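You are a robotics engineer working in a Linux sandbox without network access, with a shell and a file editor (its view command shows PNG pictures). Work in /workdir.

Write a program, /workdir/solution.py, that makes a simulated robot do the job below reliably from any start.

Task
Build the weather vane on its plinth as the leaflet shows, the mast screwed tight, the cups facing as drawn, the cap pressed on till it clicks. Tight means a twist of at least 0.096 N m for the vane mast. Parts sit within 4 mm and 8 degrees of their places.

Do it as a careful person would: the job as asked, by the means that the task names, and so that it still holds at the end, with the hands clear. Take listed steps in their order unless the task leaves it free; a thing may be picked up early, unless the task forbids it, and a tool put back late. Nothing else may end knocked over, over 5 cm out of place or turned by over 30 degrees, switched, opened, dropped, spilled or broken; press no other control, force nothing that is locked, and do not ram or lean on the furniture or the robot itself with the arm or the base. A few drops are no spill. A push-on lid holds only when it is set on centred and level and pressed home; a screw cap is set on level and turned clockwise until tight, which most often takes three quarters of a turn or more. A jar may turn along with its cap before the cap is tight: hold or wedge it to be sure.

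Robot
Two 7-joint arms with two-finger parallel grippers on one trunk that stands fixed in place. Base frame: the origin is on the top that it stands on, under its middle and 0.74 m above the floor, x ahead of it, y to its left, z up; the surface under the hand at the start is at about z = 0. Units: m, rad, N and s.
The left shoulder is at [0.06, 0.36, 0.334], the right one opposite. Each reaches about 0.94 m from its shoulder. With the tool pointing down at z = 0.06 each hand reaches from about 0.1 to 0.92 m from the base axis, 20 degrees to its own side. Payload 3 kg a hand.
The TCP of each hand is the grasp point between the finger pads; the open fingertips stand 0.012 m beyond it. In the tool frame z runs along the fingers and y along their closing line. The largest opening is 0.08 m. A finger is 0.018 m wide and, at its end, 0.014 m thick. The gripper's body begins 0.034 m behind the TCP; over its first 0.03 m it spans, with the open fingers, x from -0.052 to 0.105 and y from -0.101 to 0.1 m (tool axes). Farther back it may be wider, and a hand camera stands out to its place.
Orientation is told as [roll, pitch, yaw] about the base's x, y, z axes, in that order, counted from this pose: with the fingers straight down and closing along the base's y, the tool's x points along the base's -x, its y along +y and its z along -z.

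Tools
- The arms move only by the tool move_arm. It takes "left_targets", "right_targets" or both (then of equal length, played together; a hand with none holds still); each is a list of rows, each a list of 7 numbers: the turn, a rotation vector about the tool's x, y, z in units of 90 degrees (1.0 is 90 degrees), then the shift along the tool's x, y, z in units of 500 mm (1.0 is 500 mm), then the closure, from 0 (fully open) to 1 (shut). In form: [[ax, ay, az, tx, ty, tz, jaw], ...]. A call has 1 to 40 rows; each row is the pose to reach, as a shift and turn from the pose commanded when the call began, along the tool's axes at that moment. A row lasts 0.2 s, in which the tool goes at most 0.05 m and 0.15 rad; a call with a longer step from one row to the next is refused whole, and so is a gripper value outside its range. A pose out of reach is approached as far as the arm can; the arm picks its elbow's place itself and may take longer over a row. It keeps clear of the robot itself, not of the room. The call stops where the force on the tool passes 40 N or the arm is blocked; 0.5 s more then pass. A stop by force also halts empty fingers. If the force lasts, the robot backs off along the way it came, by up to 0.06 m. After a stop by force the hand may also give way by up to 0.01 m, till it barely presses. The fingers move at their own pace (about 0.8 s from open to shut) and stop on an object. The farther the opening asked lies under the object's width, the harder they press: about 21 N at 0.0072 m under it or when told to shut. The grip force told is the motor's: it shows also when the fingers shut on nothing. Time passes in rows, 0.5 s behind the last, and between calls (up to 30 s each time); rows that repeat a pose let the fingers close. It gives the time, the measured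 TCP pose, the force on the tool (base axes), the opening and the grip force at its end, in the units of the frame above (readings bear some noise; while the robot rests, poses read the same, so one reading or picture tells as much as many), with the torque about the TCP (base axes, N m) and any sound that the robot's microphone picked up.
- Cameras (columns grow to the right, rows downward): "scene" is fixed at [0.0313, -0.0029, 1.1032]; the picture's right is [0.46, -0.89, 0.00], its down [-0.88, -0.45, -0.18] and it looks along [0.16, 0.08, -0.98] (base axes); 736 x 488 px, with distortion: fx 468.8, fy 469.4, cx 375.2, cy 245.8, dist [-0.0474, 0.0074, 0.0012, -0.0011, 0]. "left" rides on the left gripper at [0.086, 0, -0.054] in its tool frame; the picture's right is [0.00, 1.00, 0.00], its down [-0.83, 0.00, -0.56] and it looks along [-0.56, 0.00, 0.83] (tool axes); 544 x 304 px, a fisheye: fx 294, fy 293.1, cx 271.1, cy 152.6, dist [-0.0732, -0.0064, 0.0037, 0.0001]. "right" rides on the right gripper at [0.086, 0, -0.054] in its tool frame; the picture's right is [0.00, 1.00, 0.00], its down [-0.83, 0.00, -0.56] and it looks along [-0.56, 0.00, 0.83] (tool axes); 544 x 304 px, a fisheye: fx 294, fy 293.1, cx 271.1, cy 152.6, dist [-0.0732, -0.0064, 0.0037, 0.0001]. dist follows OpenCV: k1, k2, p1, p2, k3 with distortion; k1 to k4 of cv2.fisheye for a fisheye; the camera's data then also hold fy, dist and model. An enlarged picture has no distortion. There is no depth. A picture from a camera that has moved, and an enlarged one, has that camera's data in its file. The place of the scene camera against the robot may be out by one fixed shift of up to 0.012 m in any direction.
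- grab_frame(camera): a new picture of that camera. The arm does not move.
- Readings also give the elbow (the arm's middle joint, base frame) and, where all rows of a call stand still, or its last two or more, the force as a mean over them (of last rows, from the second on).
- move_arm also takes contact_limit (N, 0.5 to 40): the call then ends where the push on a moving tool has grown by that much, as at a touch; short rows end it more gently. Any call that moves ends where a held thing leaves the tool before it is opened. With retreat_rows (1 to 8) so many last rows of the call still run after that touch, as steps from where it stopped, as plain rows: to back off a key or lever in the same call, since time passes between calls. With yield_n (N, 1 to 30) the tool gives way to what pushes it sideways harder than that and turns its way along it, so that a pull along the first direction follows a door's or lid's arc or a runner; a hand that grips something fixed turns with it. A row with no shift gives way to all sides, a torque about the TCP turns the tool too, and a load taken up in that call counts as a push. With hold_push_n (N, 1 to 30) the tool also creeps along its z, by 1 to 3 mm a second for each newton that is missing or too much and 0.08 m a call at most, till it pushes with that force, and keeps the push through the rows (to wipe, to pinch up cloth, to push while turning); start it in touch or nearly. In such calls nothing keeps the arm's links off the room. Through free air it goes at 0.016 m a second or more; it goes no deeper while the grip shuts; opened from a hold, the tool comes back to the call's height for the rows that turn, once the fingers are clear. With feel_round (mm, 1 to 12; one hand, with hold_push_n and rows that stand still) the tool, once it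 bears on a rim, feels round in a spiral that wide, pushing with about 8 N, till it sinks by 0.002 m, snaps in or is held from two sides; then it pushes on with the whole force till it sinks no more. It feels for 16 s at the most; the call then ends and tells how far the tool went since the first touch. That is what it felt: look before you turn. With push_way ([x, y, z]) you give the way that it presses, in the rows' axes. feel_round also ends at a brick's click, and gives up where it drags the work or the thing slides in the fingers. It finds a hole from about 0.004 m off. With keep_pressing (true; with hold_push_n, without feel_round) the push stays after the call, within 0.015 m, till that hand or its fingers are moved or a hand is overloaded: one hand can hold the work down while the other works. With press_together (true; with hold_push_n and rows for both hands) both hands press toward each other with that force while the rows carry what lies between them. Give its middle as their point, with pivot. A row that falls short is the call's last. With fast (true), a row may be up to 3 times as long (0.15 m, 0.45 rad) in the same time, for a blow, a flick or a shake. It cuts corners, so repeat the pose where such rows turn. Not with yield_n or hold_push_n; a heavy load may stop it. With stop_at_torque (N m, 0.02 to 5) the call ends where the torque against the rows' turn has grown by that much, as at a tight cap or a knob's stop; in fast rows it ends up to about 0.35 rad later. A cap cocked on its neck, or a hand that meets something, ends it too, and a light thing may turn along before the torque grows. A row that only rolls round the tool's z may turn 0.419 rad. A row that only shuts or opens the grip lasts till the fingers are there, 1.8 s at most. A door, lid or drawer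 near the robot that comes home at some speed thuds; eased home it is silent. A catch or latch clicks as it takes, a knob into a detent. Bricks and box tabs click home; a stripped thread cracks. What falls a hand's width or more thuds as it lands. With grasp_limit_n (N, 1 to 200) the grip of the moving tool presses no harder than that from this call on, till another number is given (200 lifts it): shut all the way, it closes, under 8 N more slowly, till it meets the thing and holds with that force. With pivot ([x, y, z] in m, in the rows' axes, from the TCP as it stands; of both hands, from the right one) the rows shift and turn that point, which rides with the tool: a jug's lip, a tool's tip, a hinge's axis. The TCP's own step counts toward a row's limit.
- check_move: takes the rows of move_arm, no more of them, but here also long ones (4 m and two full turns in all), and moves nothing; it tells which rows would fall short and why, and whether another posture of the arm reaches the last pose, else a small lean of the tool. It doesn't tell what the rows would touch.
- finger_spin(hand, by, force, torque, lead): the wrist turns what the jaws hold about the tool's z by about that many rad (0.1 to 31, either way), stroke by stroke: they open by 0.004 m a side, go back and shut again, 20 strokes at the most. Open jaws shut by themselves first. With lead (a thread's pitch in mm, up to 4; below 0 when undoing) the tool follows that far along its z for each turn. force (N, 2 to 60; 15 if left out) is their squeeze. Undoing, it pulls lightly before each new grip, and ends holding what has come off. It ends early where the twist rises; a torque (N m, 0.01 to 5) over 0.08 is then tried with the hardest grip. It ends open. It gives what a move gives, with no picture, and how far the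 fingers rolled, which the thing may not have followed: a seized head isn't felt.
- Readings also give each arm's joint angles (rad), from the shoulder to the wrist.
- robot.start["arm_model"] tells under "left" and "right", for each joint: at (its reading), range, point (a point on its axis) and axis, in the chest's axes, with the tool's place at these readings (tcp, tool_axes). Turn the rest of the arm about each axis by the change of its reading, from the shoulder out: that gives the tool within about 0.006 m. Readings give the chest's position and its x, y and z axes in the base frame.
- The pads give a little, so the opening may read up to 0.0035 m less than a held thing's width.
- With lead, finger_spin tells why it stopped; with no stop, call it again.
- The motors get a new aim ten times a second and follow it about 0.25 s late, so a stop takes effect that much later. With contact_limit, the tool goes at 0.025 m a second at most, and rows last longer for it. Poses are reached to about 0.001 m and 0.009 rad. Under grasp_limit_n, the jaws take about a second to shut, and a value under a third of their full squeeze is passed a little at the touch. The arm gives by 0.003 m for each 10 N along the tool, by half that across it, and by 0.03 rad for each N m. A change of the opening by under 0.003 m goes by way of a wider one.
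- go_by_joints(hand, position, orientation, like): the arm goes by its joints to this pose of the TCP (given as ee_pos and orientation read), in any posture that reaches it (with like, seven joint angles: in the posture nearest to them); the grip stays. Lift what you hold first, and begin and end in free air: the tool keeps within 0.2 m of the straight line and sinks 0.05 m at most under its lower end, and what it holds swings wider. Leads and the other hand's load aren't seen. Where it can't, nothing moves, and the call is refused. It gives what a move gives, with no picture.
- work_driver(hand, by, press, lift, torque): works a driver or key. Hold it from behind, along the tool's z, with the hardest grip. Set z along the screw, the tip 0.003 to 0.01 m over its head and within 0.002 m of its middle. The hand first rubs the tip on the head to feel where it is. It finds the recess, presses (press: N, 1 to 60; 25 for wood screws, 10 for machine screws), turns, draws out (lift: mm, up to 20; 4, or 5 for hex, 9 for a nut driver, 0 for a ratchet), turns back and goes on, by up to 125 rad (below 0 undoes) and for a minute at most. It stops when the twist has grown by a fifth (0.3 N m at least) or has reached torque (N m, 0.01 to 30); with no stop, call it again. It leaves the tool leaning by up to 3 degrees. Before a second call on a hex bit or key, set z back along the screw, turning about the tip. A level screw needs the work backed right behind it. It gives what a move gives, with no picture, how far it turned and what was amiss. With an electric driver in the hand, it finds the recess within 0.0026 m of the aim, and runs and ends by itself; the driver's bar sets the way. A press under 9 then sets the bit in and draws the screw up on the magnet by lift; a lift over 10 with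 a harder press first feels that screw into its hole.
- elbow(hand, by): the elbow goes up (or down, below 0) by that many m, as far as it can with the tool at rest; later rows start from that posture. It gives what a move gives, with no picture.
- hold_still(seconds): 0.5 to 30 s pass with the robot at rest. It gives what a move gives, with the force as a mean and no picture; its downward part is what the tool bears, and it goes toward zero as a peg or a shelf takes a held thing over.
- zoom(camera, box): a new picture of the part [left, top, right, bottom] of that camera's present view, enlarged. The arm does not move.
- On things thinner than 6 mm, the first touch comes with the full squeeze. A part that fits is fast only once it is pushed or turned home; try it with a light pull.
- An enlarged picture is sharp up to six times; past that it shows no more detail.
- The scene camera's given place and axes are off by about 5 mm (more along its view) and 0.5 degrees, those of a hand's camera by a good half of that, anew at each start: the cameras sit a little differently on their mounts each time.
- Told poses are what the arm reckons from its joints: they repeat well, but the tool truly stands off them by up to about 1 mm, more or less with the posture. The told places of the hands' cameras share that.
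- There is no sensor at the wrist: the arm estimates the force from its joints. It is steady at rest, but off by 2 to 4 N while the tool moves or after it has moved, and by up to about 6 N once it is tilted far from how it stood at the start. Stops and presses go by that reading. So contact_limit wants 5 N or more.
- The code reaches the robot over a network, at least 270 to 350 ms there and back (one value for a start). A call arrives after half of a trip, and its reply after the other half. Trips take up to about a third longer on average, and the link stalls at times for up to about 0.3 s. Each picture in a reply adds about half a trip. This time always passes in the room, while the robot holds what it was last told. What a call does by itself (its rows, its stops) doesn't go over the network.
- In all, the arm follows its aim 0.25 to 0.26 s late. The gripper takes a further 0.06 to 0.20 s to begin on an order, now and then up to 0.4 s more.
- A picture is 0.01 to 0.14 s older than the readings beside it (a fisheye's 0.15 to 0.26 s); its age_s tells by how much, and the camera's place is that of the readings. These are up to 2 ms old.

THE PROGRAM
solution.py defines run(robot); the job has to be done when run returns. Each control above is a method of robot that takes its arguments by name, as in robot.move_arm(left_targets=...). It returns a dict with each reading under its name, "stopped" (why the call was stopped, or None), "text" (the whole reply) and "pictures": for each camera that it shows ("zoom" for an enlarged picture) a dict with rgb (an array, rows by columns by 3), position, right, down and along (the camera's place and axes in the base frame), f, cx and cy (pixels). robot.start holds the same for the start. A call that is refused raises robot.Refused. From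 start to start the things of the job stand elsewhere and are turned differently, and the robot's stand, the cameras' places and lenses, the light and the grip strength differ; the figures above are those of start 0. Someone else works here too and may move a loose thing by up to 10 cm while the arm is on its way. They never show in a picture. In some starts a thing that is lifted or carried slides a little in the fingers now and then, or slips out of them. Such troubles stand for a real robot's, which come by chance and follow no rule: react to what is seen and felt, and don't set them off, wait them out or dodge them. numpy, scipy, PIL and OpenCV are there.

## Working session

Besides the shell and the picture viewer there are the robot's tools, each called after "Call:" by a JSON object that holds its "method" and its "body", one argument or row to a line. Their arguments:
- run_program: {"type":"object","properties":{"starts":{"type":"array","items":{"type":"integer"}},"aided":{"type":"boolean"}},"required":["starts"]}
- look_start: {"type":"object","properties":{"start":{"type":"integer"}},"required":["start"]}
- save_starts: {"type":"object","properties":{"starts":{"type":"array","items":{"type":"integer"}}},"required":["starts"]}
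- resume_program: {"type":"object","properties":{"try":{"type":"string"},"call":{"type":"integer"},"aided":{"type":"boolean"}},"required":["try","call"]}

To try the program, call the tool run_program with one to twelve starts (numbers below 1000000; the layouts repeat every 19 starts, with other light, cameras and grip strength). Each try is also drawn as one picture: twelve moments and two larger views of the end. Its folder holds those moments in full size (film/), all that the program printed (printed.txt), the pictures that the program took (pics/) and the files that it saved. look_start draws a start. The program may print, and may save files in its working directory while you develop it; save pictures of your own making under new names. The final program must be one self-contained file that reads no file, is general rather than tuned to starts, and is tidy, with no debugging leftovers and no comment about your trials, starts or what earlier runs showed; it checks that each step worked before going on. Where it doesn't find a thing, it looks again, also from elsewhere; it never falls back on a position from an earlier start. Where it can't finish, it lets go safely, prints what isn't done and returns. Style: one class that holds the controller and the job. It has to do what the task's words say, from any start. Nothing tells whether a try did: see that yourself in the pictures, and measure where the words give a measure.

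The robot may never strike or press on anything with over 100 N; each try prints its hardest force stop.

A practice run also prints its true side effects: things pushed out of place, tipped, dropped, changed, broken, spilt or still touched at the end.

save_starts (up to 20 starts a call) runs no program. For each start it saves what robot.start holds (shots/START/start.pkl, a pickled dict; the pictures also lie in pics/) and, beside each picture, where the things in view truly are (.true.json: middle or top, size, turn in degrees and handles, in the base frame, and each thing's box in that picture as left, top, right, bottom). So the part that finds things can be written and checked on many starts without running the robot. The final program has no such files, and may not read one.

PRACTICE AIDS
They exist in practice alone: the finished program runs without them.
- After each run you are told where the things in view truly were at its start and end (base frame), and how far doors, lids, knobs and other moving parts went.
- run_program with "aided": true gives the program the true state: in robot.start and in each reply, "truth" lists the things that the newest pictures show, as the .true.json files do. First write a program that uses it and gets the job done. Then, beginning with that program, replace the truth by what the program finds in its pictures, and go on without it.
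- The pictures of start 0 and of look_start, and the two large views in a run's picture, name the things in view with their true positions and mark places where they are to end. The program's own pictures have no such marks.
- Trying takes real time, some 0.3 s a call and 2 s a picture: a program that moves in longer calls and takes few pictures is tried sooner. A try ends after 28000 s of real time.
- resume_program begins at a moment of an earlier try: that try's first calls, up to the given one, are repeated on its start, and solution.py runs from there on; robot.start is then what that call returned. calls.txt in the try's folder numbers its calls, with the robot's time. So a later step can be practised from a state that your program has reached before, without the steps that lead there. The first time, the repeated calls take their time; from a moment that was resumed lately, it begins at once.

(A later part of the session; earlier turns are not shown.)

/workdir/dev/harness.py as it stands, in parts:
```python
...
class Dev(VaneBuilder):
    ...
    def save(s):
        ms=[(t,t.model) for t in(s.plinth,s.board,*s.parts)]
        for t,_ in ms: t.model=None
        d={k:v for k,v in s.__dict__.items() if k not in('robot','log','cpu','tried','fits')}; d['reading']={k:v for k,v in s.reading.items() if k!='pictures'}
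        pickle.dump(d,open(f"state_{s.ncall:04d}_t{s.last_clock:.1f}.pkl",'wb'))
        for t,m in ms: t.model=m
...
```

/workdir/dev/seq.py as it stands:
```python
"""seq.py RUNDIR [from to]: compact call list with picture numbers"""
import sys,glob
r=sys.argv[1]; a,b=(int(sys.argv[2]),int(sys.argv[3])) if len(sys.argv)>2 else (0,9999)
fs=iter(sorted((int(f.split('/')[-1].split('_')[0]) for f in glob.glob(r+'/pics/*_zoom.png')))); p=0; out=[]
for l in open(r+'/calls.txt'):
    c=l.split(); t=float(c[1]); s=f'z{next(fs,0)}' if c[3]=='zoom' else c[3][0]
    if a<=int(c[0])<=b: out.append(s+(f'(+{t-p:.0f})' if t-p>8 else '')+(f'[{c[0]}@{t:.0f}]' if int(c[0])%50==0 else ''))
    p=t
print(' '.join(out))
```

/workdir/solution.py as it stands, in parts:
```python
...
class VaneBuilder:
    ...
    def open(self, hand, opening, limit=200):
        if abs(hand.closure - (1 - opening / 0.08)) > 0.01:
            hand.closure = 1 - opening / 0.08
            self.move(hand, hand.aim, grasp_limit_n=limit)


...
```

Call:
{"method": "run_program", "body": {
  "starts": [125,126,127,128,139]
}}

```text
start 125: the program ran to its end; ended at 994 s after 532 calls; force stops 0; side effects: none; picture: runs/036_start125/film.png
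truly, at the start (base frame, m): north tile middle [0.245, 0.265, 0.044], turned 0.0 degrees; east tile middle [0.245, 0.165, 0.044], turned 0.0 degrees; south tile middle [0.245, 0.315, 0.044], turned 0.0 degrees; west tile middle [0.245, 0.215, 0.044], turned 0.0 degrees; bearing bead middle [0.47, 0.07, 0.026], turned -90.0 degrees; arrow shaft middle [0.455, 0.255, 0.029], turned -90.0 degrees; arrow head middle [0.36, 0.173, 0.041], turned -90.0 degrees; tail fin middle [0.36, 0.315, 0.044], turned -90.0 degrees; spacer tube middle [0.47, 0.005, 0.04], turned -90.0 degrees; rotor cross middle [0.405, -0.295, 0.03], turned -45.0 degrees; wind cup middle [0.245, -0.3, 0.048], turned -90.0 degrees; wind cup middle [0.416, 0.085, 0.047], turned 103.0 degrees; wind cup middle [0.307, -0.112, 0.047], turned -21.0 degrees; wind cup middle [0.245, -0.375, 0.048], turned -90.0 degrees; vane mast middle [0.47, -0.14, 0.115], turned -90.0 degrees; spindle cap middle [0.47, -0.065, 0.028], turned -90.0 degrees
truly, at the end (base frame, m): north tile middle [0.358, -0.005, 0.056], turned -90.0 degrees; east tile middle [0.305, -0.058, 0.056], turned -1.0 degrees; south tile middle [0.252, -0.005, 0.056], turned -91.0 degrees; west tile middle [0.306, 0.048, 0.056], turned 0.0 degrees; bearing bead middle [0.305, -0.005, 0.135], turned -153.0 degrees; arrow shaft middle [0.305, -0.005, 0.152], turned 89.0 degrees; arrow head middle [0.304, -0.097, 0.169], turned -90.0 degrees; tail fin middle [0.306, 0.084, 0.172], turned -91.0 degrees; spacer tube middle [0.305, -0.005, 0.183], turned 0.0 degrees; rotor cross middle [0.305, -0.005, 0.215], turned -1.0 degrees; wind cup middle [0.303, -0.071, 0.232], turned -91.0 degrees; wind cup middle [0.307, 0.061, 0.232], turned 89.0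 degrees; wind cup middle [0.239, -0.003, 0.232], turned 179.0 degrees; wind cup middle [0.371, -0.007, 0.232], turned -1.0 degrees; vane mast middle [0.305, -0.005, 0.14], turned -60.0 degrees; spindle cap middle [0.305, -0.005, 0.237], turned -57.0 degrees
The weather vane is built.

start 126: the program ran to its end; ended at 1359 s after 690 calls; force stops 0; side effects: none; picture: runs/036_start126/film.png
truly, at the start (base frame, m): north tile middle [0.245, 0.265, 0.044], turned 0.0 degrees; east tile middle [0.245, 0.165, 0.044], turned 0.0 degrees; south tile middle [0.245, 0.315, 0.044], turned 0.0 degrees; west tile middle [0.245, 0.215, 0.044], turned 0.0 degrees; bearing bead middle [0.47, 0.07, 0.026], turned -90.0 degrees; arrow shaft middle [0.455, 0.255, 0.029], turned -90.0 degrees; arrow head middle [0.36, 0.173, 0.041], turned -90.0 degrees; tail fin middle [0.36, 0.315, 0.044], turned -90.0 degrees; spacer tube middle [0.47, 0.005, 0.04], turned -90.0 degrees; rotor cross middle [0.405, -0.295, 0.03], turned -45.0 degrees; wind cup middle [0.216, -0.339, 0.047], turned -137.0 degrees; wind cup middle [0.426, -0.059, 0.047], turned 81.0 degrees; wind cup middle [0.282, -0.121, 0.047], turned -59.0 degrees; wind cup middle [0.409, -0.153, 0.047], turned 4.0 degrees; vane mast middle [0.47, -0.14, 0.115], turned -90.0 degrees; spindle cap middle [0.47, -0.065, 0.028], turned -90.0 degrees
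truly, at the end (base frame, m): north tile middle [0.358, -0.006, 0.056], turned -90.0 degrees; east tile middle [0.305, -0.058, 0.056], turned 0.0 degrees; south tile middle [0.252, -0.005, 0.056], turned -90.0 degrees; west tile middle [0.306, 0.048, 0.056], turned 0.0 degrees; bearing bead middle [0.305, -0.005, 0.135], turned -91.0 degrees; arrow shaft middle [0.305, -0.005, 0.152], turned 90.0 degrees; arrow head middle [0.305, -0.097, 0.169], turned -90.0 degrees; tail fin middle [0.306, 0.084, 0.172], turned -90.0 degrees; spacer tube middle [0.305, -0.005, 0.183], turned -27.0 degrees; rotor cross middle [0.305, -0.005, 0.215], turned -1.0 degrees; wind cup middle [0.303, -0.071, 0.232], turned -90.0 degrees; wind cup middle [0.305, 0.061, 0.232], turned 90.0 degrees; wind cup middle [0.238, -0.004, 0.232], turned 179.0 degrees; wind cup middle [0.37, -0.006, 0.232], turned -1.0 degrees; vane mast middle [0.305, -0.005, 0.14], turned -60.0 degrees; spindle cap middle [0.305, -0.005, 0.237], turned -59.0 degrees
Trying again, as the cup is not where it was.
Trying again, as the cup sticks on its way in.
The weather vane is built.

start 127: the program ran to its end; ended at 1220 s after 641 calls; force stops 1, the hardest at 40 N; side effects: none; picture: runs/036_start127/film.png
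truly, at the start (base frame, m): north tile middle [0.245, 0.265, 0.044], turned 0.0 degrees; east tile middle [0.245, 0.165, 0.044], turned 0.0 degrees; south tile middle [0.245, 0.315, 0.044], turned 0.0 degrees; west tile middle [0.245, 0.215, 0.044], turned 0.0 degrees; bearing bead middle [0.47, 0.07, 0.026], turned -90.0 degrees; arrow shaft middle [0.455, 0.255, 0.029], turned -90.0 degrees; arrow head middle [0.36, 0.173, 0.041], turned -90.0 degrees; tail fin middle [0.36, 0.315, 0.044], turned -90.0 degrees; spacer tube middle [0.47, 0.005, 0.04], turned -90.0 degrees; rotor cross middle [0.405, -0.295, 0.03], turned -45.0 degrees; wind cup middle [0.383, -0.13, 0.047], turned -159.0 degrees; wind cup middle [0.283, -0.11, 0.047], turned -179.0 degrees; wind cup middle [0.23, -0.262, 0.047], turned -45.0 degrees; wind cup middle [0.207, -0.324, 0.047], turned 169.0 degrees; vane mast middle [0.47, -0.14, 0.115], turned -90.0 degrees; spindle cap middle [0.47, -0.065, 0.028], turned -90.0 degrees
truly, at the end (base frame, m): north tile middle [0.358, -0.006, 0.056], turned -91.0 degrees; east tile middle [0.305, -0.058, 0.056], turned 0.0 degrees; south tile middle [0.252, -0.005, 0.056], turned -91.0 degrees; west tile middle [0.306, 0.048, 0.056], turned -1.0 degrees; bearing bead middle [0.305, -0.005, 0.135], turned -151.0 degrees; arrow shaft middle [0.305, -0.005, 0.152], turned 89.0 degrees; arrow head middle [0.304, -0.096, 0.169], turned -91.0 degrees; tail fin middle [0.306, 0.085, 0.172], turned -90.0 degrees; spacer tube middle [0.305, -0.005, 0.183], turned -1.0 degrees; rotor cross middle [0.305, -0.005, 0.215], turned 0.0 degrees; wind cup middle [0.305, -0.071, 0.232], turned -90.0 degrees; wind cup middle [0.306, 0.061, 0.232], turned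 90.0 degrees; wind cup middle [0.371, -0.005, 0.232], turned 0.0 degrees; wind cup middle [0.239, -0.004, 0.232], turned 180.0 degrees; vane mast middle [0.305, -0.005, 0.14], turned -59.0 degrees; spindle cap middle [0.305, -0.005, 0.237], turned -86.0 degrees
Trying again, as the cup did not stay where it was put.
Trying again, as stopped in row 1 (right hand): the force on the tool passed its limit at 40 N (the readings are from after the stop); the commanded pose is now the measured one.
The weather vane is built.

start 128: the program ran to its end; ended at 1109 s after 574 calls; force stops 0; side effects: none; picture: runs/036_start128/film.png
truly, at the start (base frame, m): north tile middle [0.245, 0.265, 0.044], turned 0.0 degrees; east tile middle [0.245, 0.165, 0.044], turned 0.0 degrees; south tile middle [0.245, 0.315, 0.044], turned 0.0 degrees; west tile middle [0.245, 0.215, 0.044], turned 0.0 degrees; bearing bead middle [0.47, 0.07, 0.026], turned -90.0 degrees; arrow shaft middle [0.455, 0.255, 0.029], turned -90.0 degrees; arrow head middle [0.36, 0.173, 0.041], turned -90.0 degrees; tail fin middle [0.36, 0.315, 0.044], turned -90.0 degrees; spacer tube middle [0.47, 0.005, 0.04], turned -90.0 degrees; rotor cross middle [0.405, -0.295, 0.03], turned -45.0 degrees; wind cup middle [0.355, -0.141, 0.047], turned 92.0 degrees; wind cup middle [0.191, -0.044, 0.047], turned -72.0 degrees; wind cup middle [0.245, -0.225, 0.048], turned -90.0 degrees; wind cup middle [0.245, -0.375, 0.048], turned -90.0 degrees; vane mast middle [0.47, -0.14, 0.115], turned -90.0 degrees; spindle cap middle [0.47, -0.065, 0.028], turned -90.0 degrees
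truly, at the end (base frame, m): north tile middle [0.358, -0.005, 0.056], turned -90.0 degrees; east tile middle [0.305, -0.058, 0.056], turned -1.0 degrees; south tile middle [0.252, -0.005, 0.056], turned -91.0 degrees; west tile middle [0.306, 0.048, 0.056], turned -1.0 degrees; bearing bead middle [0.305, -0.005, 0.135], turned -150.0 degrees; arrow shaft middle [0.305, -0.004, 0.152], turned 90.0 degrees; arrow head middle [0.305, -0.096, 0.169], turned -90.0 degrees; tail fin middle [0.305, 0.085, 0.172], turned -90.0 degrees; spacer tube middle [0.305, -0.005, 0.183], turned -31.0 degrees; rotor cross middle [0.305, -0.005, 0.215], turned -1.0 degrees; wind cup middle [0.303, -0.071, 0.232], turned -91.0 degrees; wind cup middle [0.239, -0.003, 0.232], turned 179.0 degrees; wind cup middle [0.307, 0.061, 0.232], turned 89.0 degrees; wind cup middle [0.371, -0.006, 0.232], turned -1.0 degrees; vane mast middle [0.305, -0.005, 0.14], turned -60.0 degrees; spindle cap middle [0.305, -0.005, 0.237], turned 154.0 degrees
Trying again, as the cap is not where it was.
The weather vane is built.

start 139: the program ran to its end; ended at 1341 s after 635 calls; force stops 0; side effects: none; picture: runs/036_start139/film.png
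truly, at the start (base frame, m): north tile middle [0.245, 0.265, 0.044], turned 0.0 degrees; east tile middle [0.245, 0.165, 0.044], turned 0.0 degrees; south tile middle [0.245, 0.315, 0.044], turned 0.0 degrees; west tile middle [0.245, 0.215, 0.044], turned 0.0 degrees; bearing bead middle [0.47, 0.07, 0.026], turned -90.0 degrees; arrow shaft middle [0.455, 0.255, 0.029], turned -90.0 degrees; arrow head middle [0.36, 0.173, 0.041], turned -90.0 degrees; tail fin middle [0.36, 0.315, 0.044], turned -90.0 degrees; spacer tube middle [0.47, 0.005, 0.04], turned -90.0 degrees; rotor cross middle [0.405, -0.295, 0.03], turned -45.0 degrees; wind cup middle [0.248, -0.328, 0.047], turned -149.0 degrees; wind cup middle [0.408, -0.122, 0.047], turned 49.0 degrees; wind cup middle [0.204, -0.197, 0.047], turned -68.0 degrees; wind cup middle [0.241, -0.487, 0.024], turned -178.0 degrees; vane mast middle [0.47, -0.14, 0.115], turned -90.0 degrees; spindle cap middle [0.47, -0.065, 0.028], turned -90.0 degrees
truly, at the end (base frame, m): north tile middle [0.358, -0.005, 0.056], turned -90.0 degrees; east tile middle [0.305, -0.057, 0.056], turned -1.0 degrees; south tile middle [0.253, -0.004, 0.056], turned -90.0 degrees; west tile middle [0.306, 0.049, 0.056], turned 0.0 degrees; bearing bead middle [0.305, -0.004, 0.135], turned -150.0 degrees; arrow shaft middle [0.305, -0.005, 0.152], turned 89.0 degrees; arrow head middle [0.304, -0.096, 0.169], turned -91.0 degrees; tail fin middle [0.306, 0.085, 0.172], turned -91.0 degrees; spacer tube middle [0.305, -0.005, 0.183], turned -32.0 degrees; rotor cross middle [0.305, -0.005, 0.215], turned 0.0 degrees; wind cup middle [0.305, -0.071, 0.232], turned -90.0 degrees; wind cup middle [0.306, 0.061, 0.232], turned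 90.0 degrees; wind cup middle [0.371, -0.006, 0.232], turned 0.0 degrees; wind cup middle [0.239, -0.004, 0.232], turned -180.0 degrees; vane mast middle [0.305, -0.005, 0.14], turned -59.0 degrees; spindle cap middle [0.305, -0.005, 0.237], turned -61.0 degrees
Trying again, as the cross is not where it was.
The weather vane is built.
```

View /workdir/runs/036_start127/film.png

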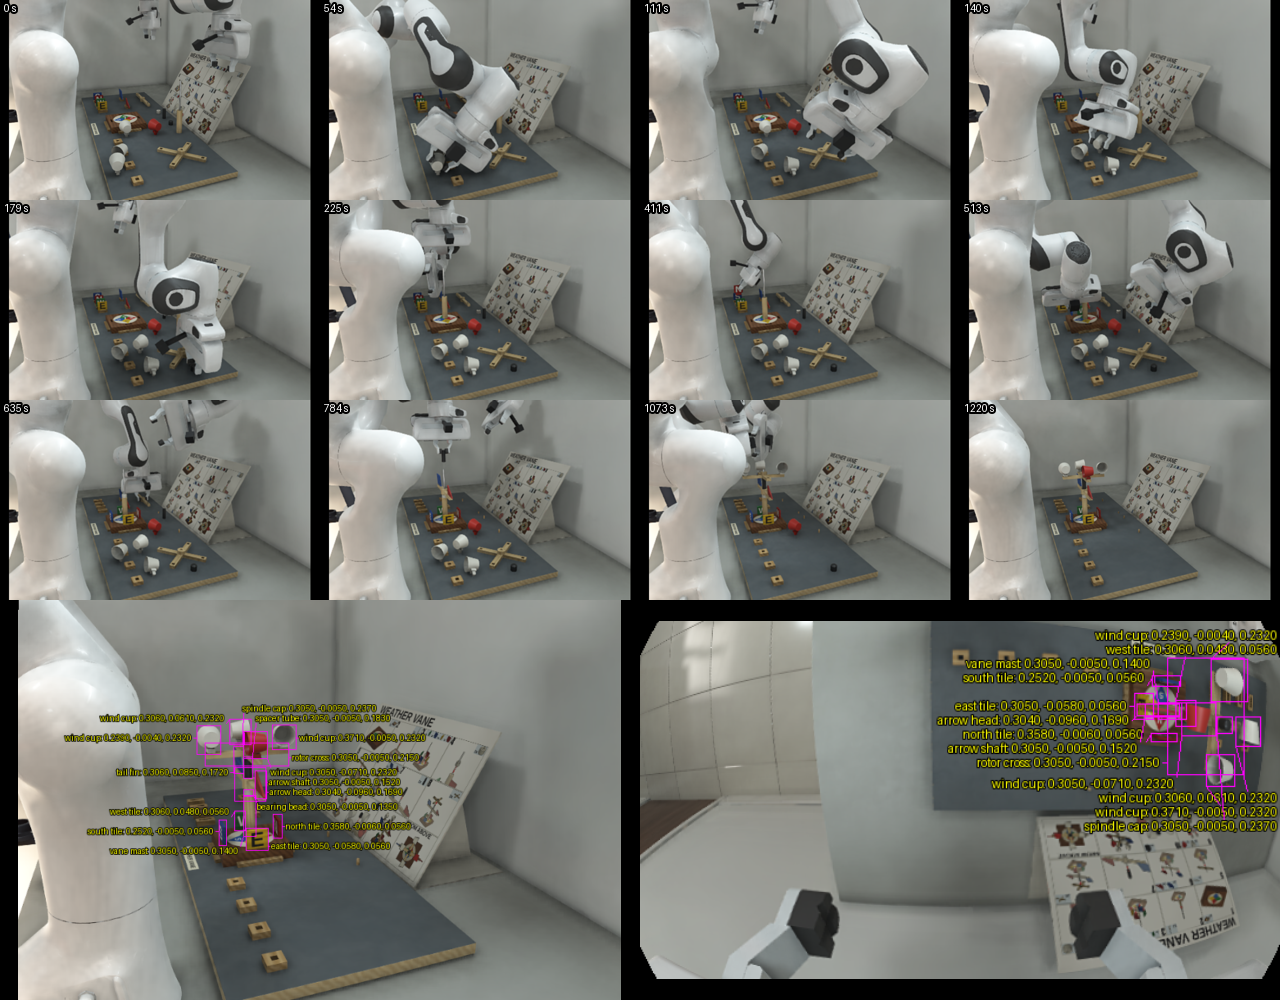

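```bash
cd /workdir; python3 dev/seq.py runs/036_start127 380 641; ls runs/036_start127/film | tr '\n' ' '; sed -n '/def press_home/,/^    # ---/p' dev/p6_job.py
```

```text
m z420 g g g z425 z426 m z428 z429 m z431 z432 m z434 z435 m m z438 z439 m[400@807] g g z443 m m m m g m g z452 z453 z454 z455 z456 z457 g g z460 z461 z462 z463 z464 z465 g(+9) z467 g g z470 m g z473 m m m z478 g z480 m m m m m z486 g m g z490 m m[450@900] m z494 g m g z498 z499 m z501 z502 m z505 z506 m z508 z509 m m z512 z513 g m g g z518 m m m z522 g g g z526 z527 m z529 z530 m z533 z534 m z536 z537 m z539 z540 m m z543 z544[500@980] m g g g z549 m m m z553 g g g z557 z558 m z560 z561 m z563 z564 m z567 z568 m z570 z571 m m z574 z575 m g z578 m m m z582 g g g m g z588 z589 m z591 z592 m z594 z595[550@1069] m z597 z599 m z601 z602 m m z605 z606 g m g g z611 m m m z615 g g m g z620 z621 m z623 z624 m z626 z627 m z629 z630 m m z633 z634 m g z638 m m m z642 g g g m g[600@1155] z648 z649 m z651 z652 m z654 z655 m z657 z658 m m z661 z662 m g z665 m m m m m m m m z675 g g m g z680 z681 z682 z683 z684 z685 g g g g
00_0s.png 01_54s.png 02_111s.png 03_140s.png 04_179s.png 05_225s.png 06_411s.png 07_513s.png 08_635s.png 09_784s.png 10_1073s.png 11_1220s.png     def press_home(self, cap):
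        """Presses the cap with the shut fingertips, harder each time, until it has clicked and is right down."""
        option = self.best_way([cap], lambda part: grips([(0, 0, 33)], Y, 0, leans=[0]))
        hand = option.hand
        self.reach_for(option, SEATED)
        self.open(hand, 0)
        above = hand.aim
        for limit in 14, 25, 32:
            if limit < 30 or not self.clicked:
                self.move(hand, shifted(above, -Z * 0.02), pace=MM, contact_limit=limit)
                self.move(hand, above, pace=5 * MM)
        self.let_go(hand)
        cap.built = self.inspect(hand, cap, SEATED) and self.sits(cap)
        if not (cap.built and self.clicked):
            raise RuntimeError('the cap has not clicked home')
        self.unsure = True

    # --------------------------------------------------------------------------------------------------- planning
```

Call:
{"method": "run_program", "body": {
  "starts": [129,130,131,132,133]
}}

```text
start 129: the program ran to its end; ended at 1090 s after 566 calls; force stops 0; side effects: none; picture: runs/037_start129/film.png
truly, at the start (base frame, m): north tile middle [0.245, 0.265, 0.044], turned 0.0 degrees; east tile middle [0.245, 0.165, 0.044], turned 0.0 degrees; south tile middle [0.245, 0.315, 0.044], turned 0.0 degrees; west tile middle [0.245, 0.215, 0.044], turned 0.0 degrees; bearing bead middle [0.47, 0.07, 0.026], turned -90.0 degrees; arrow shaft middle [0.455, 0.255, 0.029], turned -90.0 degrees; arrow head middle [0.36, 0.173, 0.041], turned -90.0 degrees; tail fin middle [0.36, 0.315, 0.044], turned -90.0 degrees; spacer tube middle [0.47, 0.005, 0.04], turned -90.0 degrees; rotor cross middle [0.405, -0.295, 0.03], turned -45.0 degrees; wind cup middle [0.317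, -0.155, 0.047], turned -179.0 degrees; wind cup middle [0.383, -0.126, 0.047], turned 55.0 degrees; wind cup middle [0.204, -0.244, 0.047], turned -25.0 degrees; wind cup middle [0.196, -0.311, 0.047], turned 167.0 degrees; vane mast middle [0.47, -0.14, 0.115], turned -90.0 degrees; spindle cap middle [0.47, -0.065, 0.028], turned -90.0 degrees
truly, at the end (base frame, m): north tile middle [0.358, -0.006, 0.056], turned -91.0 degrees; east tile middle [0.305, -0.058, 0.056], turned 0.0 degrees; south tile middle [0.252, -0.005, 0.056], turned -91.0 degrees; west tile middle [0.306, 0.048, 0.056], turned -1.0 degrees; bearing bead middle [0.305, -0.005, 0.135], turned -142.0 degrees; arrow shaft middle [0.305, -0.005, 0.152], turned 89.0 degrees; arrow head middle [0.304, -0.097, 0.169], turned -91.0 degrees; tail fin middle [0.306, 0.084, 0.172], turned -91.0 degrees; spacer tube middle [0.305, -0.005, 0.183], turned 1.0 degrees; rotor cross middle [0.305, -0.005, 0.215], turned -1.0 degrees; wind cup middle [0.304, -0.071, 0.232], turned -91.0 degrees; wind cup middle [0.371, -0.006, 0.232], turned -1.0 degrees; wind cup middle [0.239, -0.004, 0.232], turned -180.0 degrees; wind cup middle [0.306, 0.061, 0.232], turned 89.0 degrees; vane mast middle [0.305, -0.005, 0.14], turned -60.0 degrees; spindle cap middle [0.305, -0.005, 0.237], turned 180.0 degrees
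The weather vane is built.

start 130: the program ran to its end; ended at 1185 s after 577 calls; force stops 0; side effects: none; picture: runs/037_start130/film.png
truly, at the start (base frame, m): north tile middle [0.245, 0.365, 0.044], turned 0.0 degrees; east tile middle [0.245, 0.265, 0.044], turned 0.0 degrees; south tile middle [0.245, 0.415, 0.044], turned 0.0 degrees; west tile middle [0.245, 0.315, 0.044], turned 0.0 degrees; bearing bead middle [0.47, 0.17, 0.026], turned -90.0 degrees; arrow shaft middle [0.455, 0.355, 0.029], turned -90.0 degrees; arrow head middle [0.36, 0.273, 0.041], turned -90.0 degrees; tail fin middle [0.36, 0.415, 0.044], turned -90.0 degrees; spacer tube middle [0.47, 0.105, 0.04], turned -90.0 degrees; rotor cross middle [0.405, -0.195, 0.03], turned -45.0 degrees; wind cup middle [0.242, -0.168, 0.047], turned -6.0 degrees; wind cup middle [0.206, -0.064, 0.047], turned 64.0 degrees; wind cup middle [0.194, -0.268, 0.047], turned 176.0 degrees; wind cup middle [0.272, -0.006, 0.047], turned -18.0 degrees; vane mast middle [0.47, -0.04, 0.115], turned -90.0 degrees; spindle cap middle [0.47, 0.035, 0.028], turned -90.0 degrees
truly, at the end (base frame, m): north tile middle [0.358, 0.094, 0.056], turned -90.0 degrees; east tile middle [0.305, 0.042, 0.056], turned 0.0 degrees; south tile middle [0.252, 0.095, 0.056], turned -90.0 degrees; west tile middle [0.306, 0.148, 0.056], turned 0.0 degrees; bearing bead middle [0.305, 0.096, 0.135], turned -151.0 degrees; arrow shaft middle [0.305, 0.095, 0.152], turned 90.0 degrees; arrow head middle [0.305, 0.003, 0.169], turned -90.0 degrees; tail fin middle [0.305, 0.185, 0.172], turned -89.0 degrees; spacer tube middle [0.305, 0.095, 0.183], turned 28.0 degrees; rotor cross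 middle [0.305, 0.095, 0.215], turned -1.0 degrees; wind cup middle [0.304, 0.029, 0.232], turned -91.0 degrees; wind cup middle [0.371, 0.093, 0.232], turned 0.0 degrees; wind cup middle [0.307, 0.161, 0.232], turned 89.0 degrees; wind cup middle [0.239, 0.097, 0.232], turned 178.0 degrees; vane mast middle [0.305, 0.095, 0.14], turned -119.0 degrees; spindle cap middle [0.305, 0.095, 0.237], turned -150.0 degrees
Trying again, as the cup is not where it was.
The weather vane is built.

start 131: the program ran to its end; ended at 1198 s after 629 calls; force stops 0; side effects: none; picture: runs/037_start131/film.png
truly, at the start (base frame, m): north tile middle [0.245, 0.265, 0.044], turned 0.0 degrees; east tile middle [0.245, 0.165, 0.044], turned 0.0 degrees; south tile middle [0.245, 0.315, 0.044], turned 0.0 degrees; west tile middle [0.245, 0.215, 0.044], turned 0.0 degrees; bearing bead middle [0.47, 0.07, 0.026], turned -90.0 degrees; arrow shaft middle [0.455, 0.255, 0.029], turned -90.0 degrees; arrow head middle [0.36, 0.173, 0.041], turned -90.0 degrees; tail fin middle [0.36, 0.315, 0.044], turned -90.0 degrees; spacer tube middle [0.47, 0.005, 0.04], turned -90.0 degrees; rotor cross middle [0.405, -0.295, 0.03], turned -45.0 degrees; wind cup middle [0.42, -0.106, 0.047], turned 20.0 degrees; wind cup middle [0.244, -0.193, 0.047], turned -179.0 degrees; wind cup middle [0.303, -0.147, 0.047], turned 75.0 degrees; wind cup middle [0.249, -0.273, 0.047], turned 136.0 degrees; vane mast middle [0.47, -0.14, 0.115], turned -90.0 degrees; spindle cap middle [0.47, -0.065, 0.028], turned -90.0 degrees
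truly, at the end (base frame, m): north tile middle [0.358, -0.005, 0.056], turned -90.0 degrees; east tile middle [0.305, -0.058, 0.056], turned 0.0 degrees; south tile middle [0.252, -0.005, 0.056], turned -90.0 degrees; west tile middle [0.305, 0.048, 0.056], turned 0.0 degrees; bearing bead middle [0.305, -0.005, 0.135], turned 164.0 degrees; arrow shaft middle [0.305, -0.005, 0.152], turned 90.0 degrees; arrow head middle [0.304, -0.097, 0.169], turned -90.0 degrees; tail fin middle [0.306, 0.084, 0.172], turned -90.0 degrees; spacer tube middle [0.305, -0.005, 0.183], turned -30.0 degrees; rotor cross middle [0.305, -0.005, 0.215], turned 0.0 degrees; wind cup middle [0.304, -0.071, 0.232], turned -91.0 degrees; wind cup middle [0.306, 0.061, 0.232], turned 90.0 degrees; wind cup middle [0.371, -0.005, 0.232], turned 0.0 degrees; wind cup middle [0.239, -0.004, 0.232], turned 180.0 degrees; vane mast middle [0.305, -0.005, 0.14], turned -58.0 degrees; spindle cap middle [0.305, -0.005, 0.237], turned -60.0 degrees
Trying again, as the cup does not go in.
The weather vane is built.

start 132: the program ran to its end; ended at 1165 s after 605 calls; force stops 0; side effects: none; picture: runs/037_start132/film.png
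truly, at the start (base frame, m): north tile middle [0.245, 0.265, 0.044], turned 0.0 degrees; east tile middle [0.245, 0.165, 0.044], turned 0.0 degrees; south tile middle [0.245, 0.315, 0.044], turned 0.0 degrees; west tile middle [0.245, 0.215, 0.044], turned 0.0 degrees; bearing bead middle [0.47, 0.07, 0.026], turned -90.0 degrees; arrow shaft middle [0.455, 0.255, 0.029], turned -90.0 degrees; arrow head middle [0.36, 0.173, 0.041], turned -90.0 degrees; tail fin middle [0.36, 0.315, 0.044], turned -90.0 degrees; spacer tube middle [0.47, 0.005, 0.04], turned -90.0 degrees; rotor cross middle [0.405, -0.295, 0.03], turned -45.0 degrees; wind cup middle [0.241, -0.264, 0.047], turned -173.0 degrees; wind cup middle [0.209, -0.119, 0.047], turned -38.0 degrees; wind cup middle [0.404, -0.139, 0.047], turned -139.0 degrees; wind cup middle [0.258, -0.321, 0.047], turned -71.0 degrees; vane mast middle [0.47, -0.14, 0.115], turned -90.0 degrees; spindle cap middle [0.47, -0.065, 0.028], turned -90.0 degrees
truly, at the end (base frame, m): north tile middle [0.358, -0.005, 0.056], turned -90.0 degrees; east tile middle [0.305, -0.058, 0.056], turned 0.0 degrees; south tile middle [0.253, -0.004, 0.056], turned -90.0 degrees; west tile middle [0.306, 0.048, 0.056], turned 0.0 degrees; bearing bead middle [0.306, -0.004, 0.135], turned 168.0 degrees; arrow shaft middle [0.305, -0.004, 0.152], turned 90.0 degrees; arrow head middle [0.305, -0.096, 0.169], turned -90.0 degrees; tail fin middle [0.306, 0.085, 0.172], turned -90.0 degrees; spacer tube middle [0.305, -0.004, 0.183], turned -31.0 degrees; rotor cross middle [0.306, -0.004, 0.215], turned -1.0 degrees; wind cup middle [0.304, -0.07, 0.232], turned -90.0 degrees; wind cup middle [0.307, 0.062, 0.232], turned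 89.0 degrees; wind cup middle [0.24, -0.003, 0.232], turned 179.0 degrees; wind cup middle [0.372, -0.005, 0.232], turned -1.0 degrees; vane mast middle [0.305, -0.005, 0.14], turned -59.0 degrees; spindle cap middle [0.305, -0.005, 0.237], turned -90.0 degrees
Trying again, as the cup slipped out of the fingers.
The weather vane is built.

start 133: the program ran to its end; ended at 1303 s after 688 calls; force stops 0; side effects: none; picture: runs/037_start133/film.png
truly, at the start (base frame, m): north tile middle [0.245, 0.365, 0.044], turned 0.0 degrees; east tile middle [0.245, 0.265, 0.044], turned 0.0 degrees; south tile middle [0.245, 0.415, 0.044], turned 0.0 degrees; west tile middle [0.245, 0.315, 0.044], turned 0.0 degrees; bearing bead middle [0.47, 0.17, 0.026], turned -90.0 degrees; arrow shaft middle [0.455, 0.355, 0.029], turned -90.0 degrees; arrow head middle [0.36, 0.273, 0.041], turned -90.0 degrees; tail fin middle [0.36, 0.415, 0.044], turned -90.0 degrees; spacer tube middle [0.47, 0.105, 0.04], turned -90.0 degrees; rotor cross middle [0.405, -0.195, 0.03], turned -45.0 degrees; wind cup middle [0.198, 0.03, 0.047], turned 19.0 degrees; wind cup middle [0.196, 0.189, 0.047], turned -122.0 degrees; wind cup middle [0.204, -0.217, 0.047], turned 107.0 degrees; wind cup middle [0.245, -0.275, 0.048], turned -90.0 degrees; vane mast middle [0.47, -0.04, 0.115], turned -90.0 degrees; spindle cap middle [0.47, 0.035, 0.028], turned -90.0 degrees
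truly, at the end (base frame, m): north tile middle [0.358, 0.095, 0.056], turned -90.0 degrees; east tile middle [0.305, 0.042, 0.056], turned 0.0 degrees; south tile middle [0.252, 0.095, 0.056], turned -90.0 degrees; west tile middle [0.305, 0.148, 0.056], turned 0.0 degrees; bearing bead middle [0.305, 0.096, 0.135], turned -150.0 degrees; arrow shaft middle [0.305, 0.095, 0.152], turned 91.0 degrees; arrow head middle [0.306, 0.004, 0.169], turned -89.0 degrees; tail fin middle [0.304, 0.185, 0.172], turned -90.0 degrees; spacer tube middle [0.305, 0.095, 0.183], turned -90.0 degrees; rotor cross middle [0.305, 0.095, 0.215], turned 180.0 degrees; wind cup middle [0.304, 0.029, 0.232], turned -91.0 degrees; wind cup middle [0.371, 0.094, 0.232], turned -1.0 degrees; wind cup middle [0.306, 0.161, 0.232], turned 90.0 degrees; wind cup middle [0.239, 0.096, 0.232], turned 180.0 degrees; vane mast middle [0.305, 0.095, 0.14], turned -119.0 degrees; spindle cap middle [0.305, 0.095, 0.237], turned -59.0 degrees
Trying again, as the fin has slid in the fingers.
Trying again, as the cup sticks on its way in.
The weather vane is built.
```

```bash
cd /workdir && cmp solution.py runs/037_start133/solution.py && cmp solution.py runs/036_start125/solution.py && echo same && grep -nE "^(import|from) " solution.py && grep -ciE "truth|pickle|start [0-9]|debug|todo" solution.py; python3 - <<'EOF'
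from PIL import Image
import glob
fs=sorted(glob.glob('runs/036_start*/film.png')+glob.glob('runs/037_start*/film.png'))
ims=[Image.open(sorted(glob.glob(f.replace('film.png','film/*.png')))[-1]).convert('RGB').resize((480,318)) for f in fs]
m=Image.new('RGB',(480*4,318*3))
for k,i in enumerate(ims): m.paste(i,(480*(k%4),318*(k//4)))
m.save('/tmp/m1.png'); print([f.split('/')[1] for f in fs])
EOF
```

```text
same
7:import bisect
8:import functools
9:import heapq
10:import itertools
11:from types import SimpleNamespace as Record
13:import cv2
14:import numpy as np
15:from scipy.linalg import block_diag
16:from scipy.sparse.csgraph import dijkstra
17:from scipy.spatial import ConvexHull
18:from scipy.spatial.distance import cdist
19:from scipy.spatial.transform import Rotation
0
['036_start125', '036_start126', '036_start127', '036_start128', '036_start139', '037_start129', '037_start130', '037_start131', '037_start132', '037_start133']
```

View /tmp/m1.png

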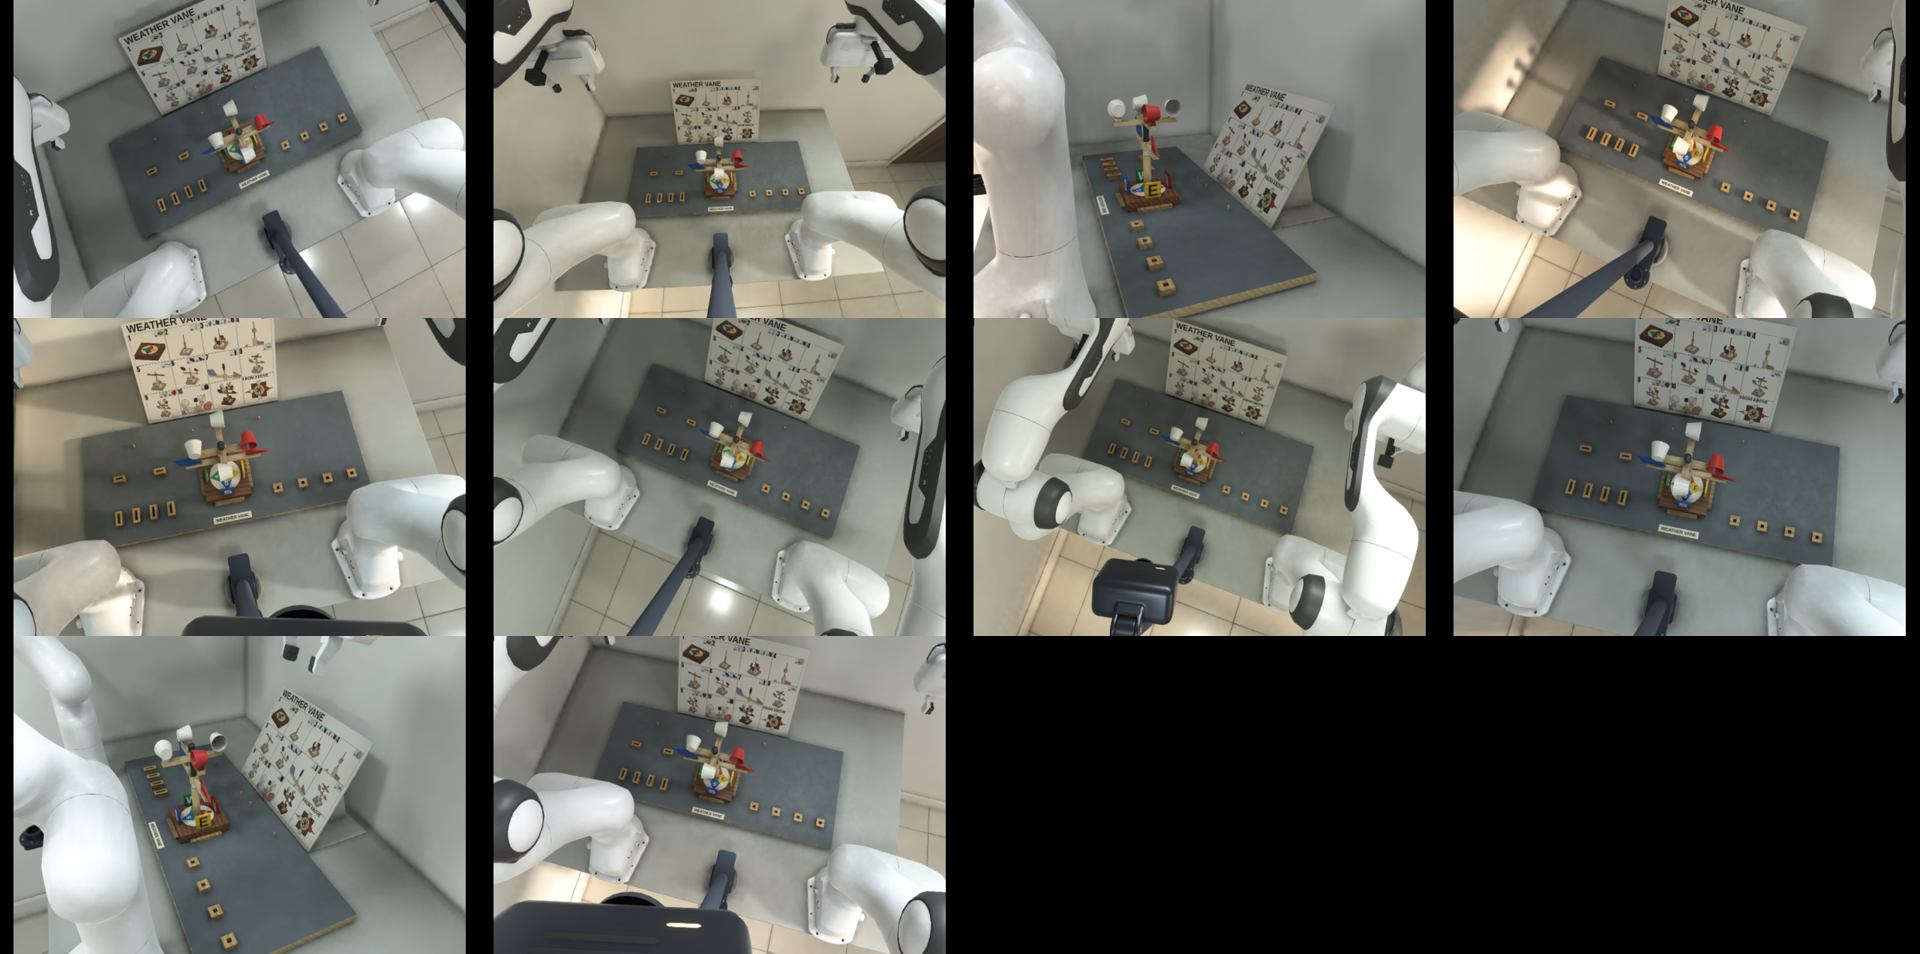

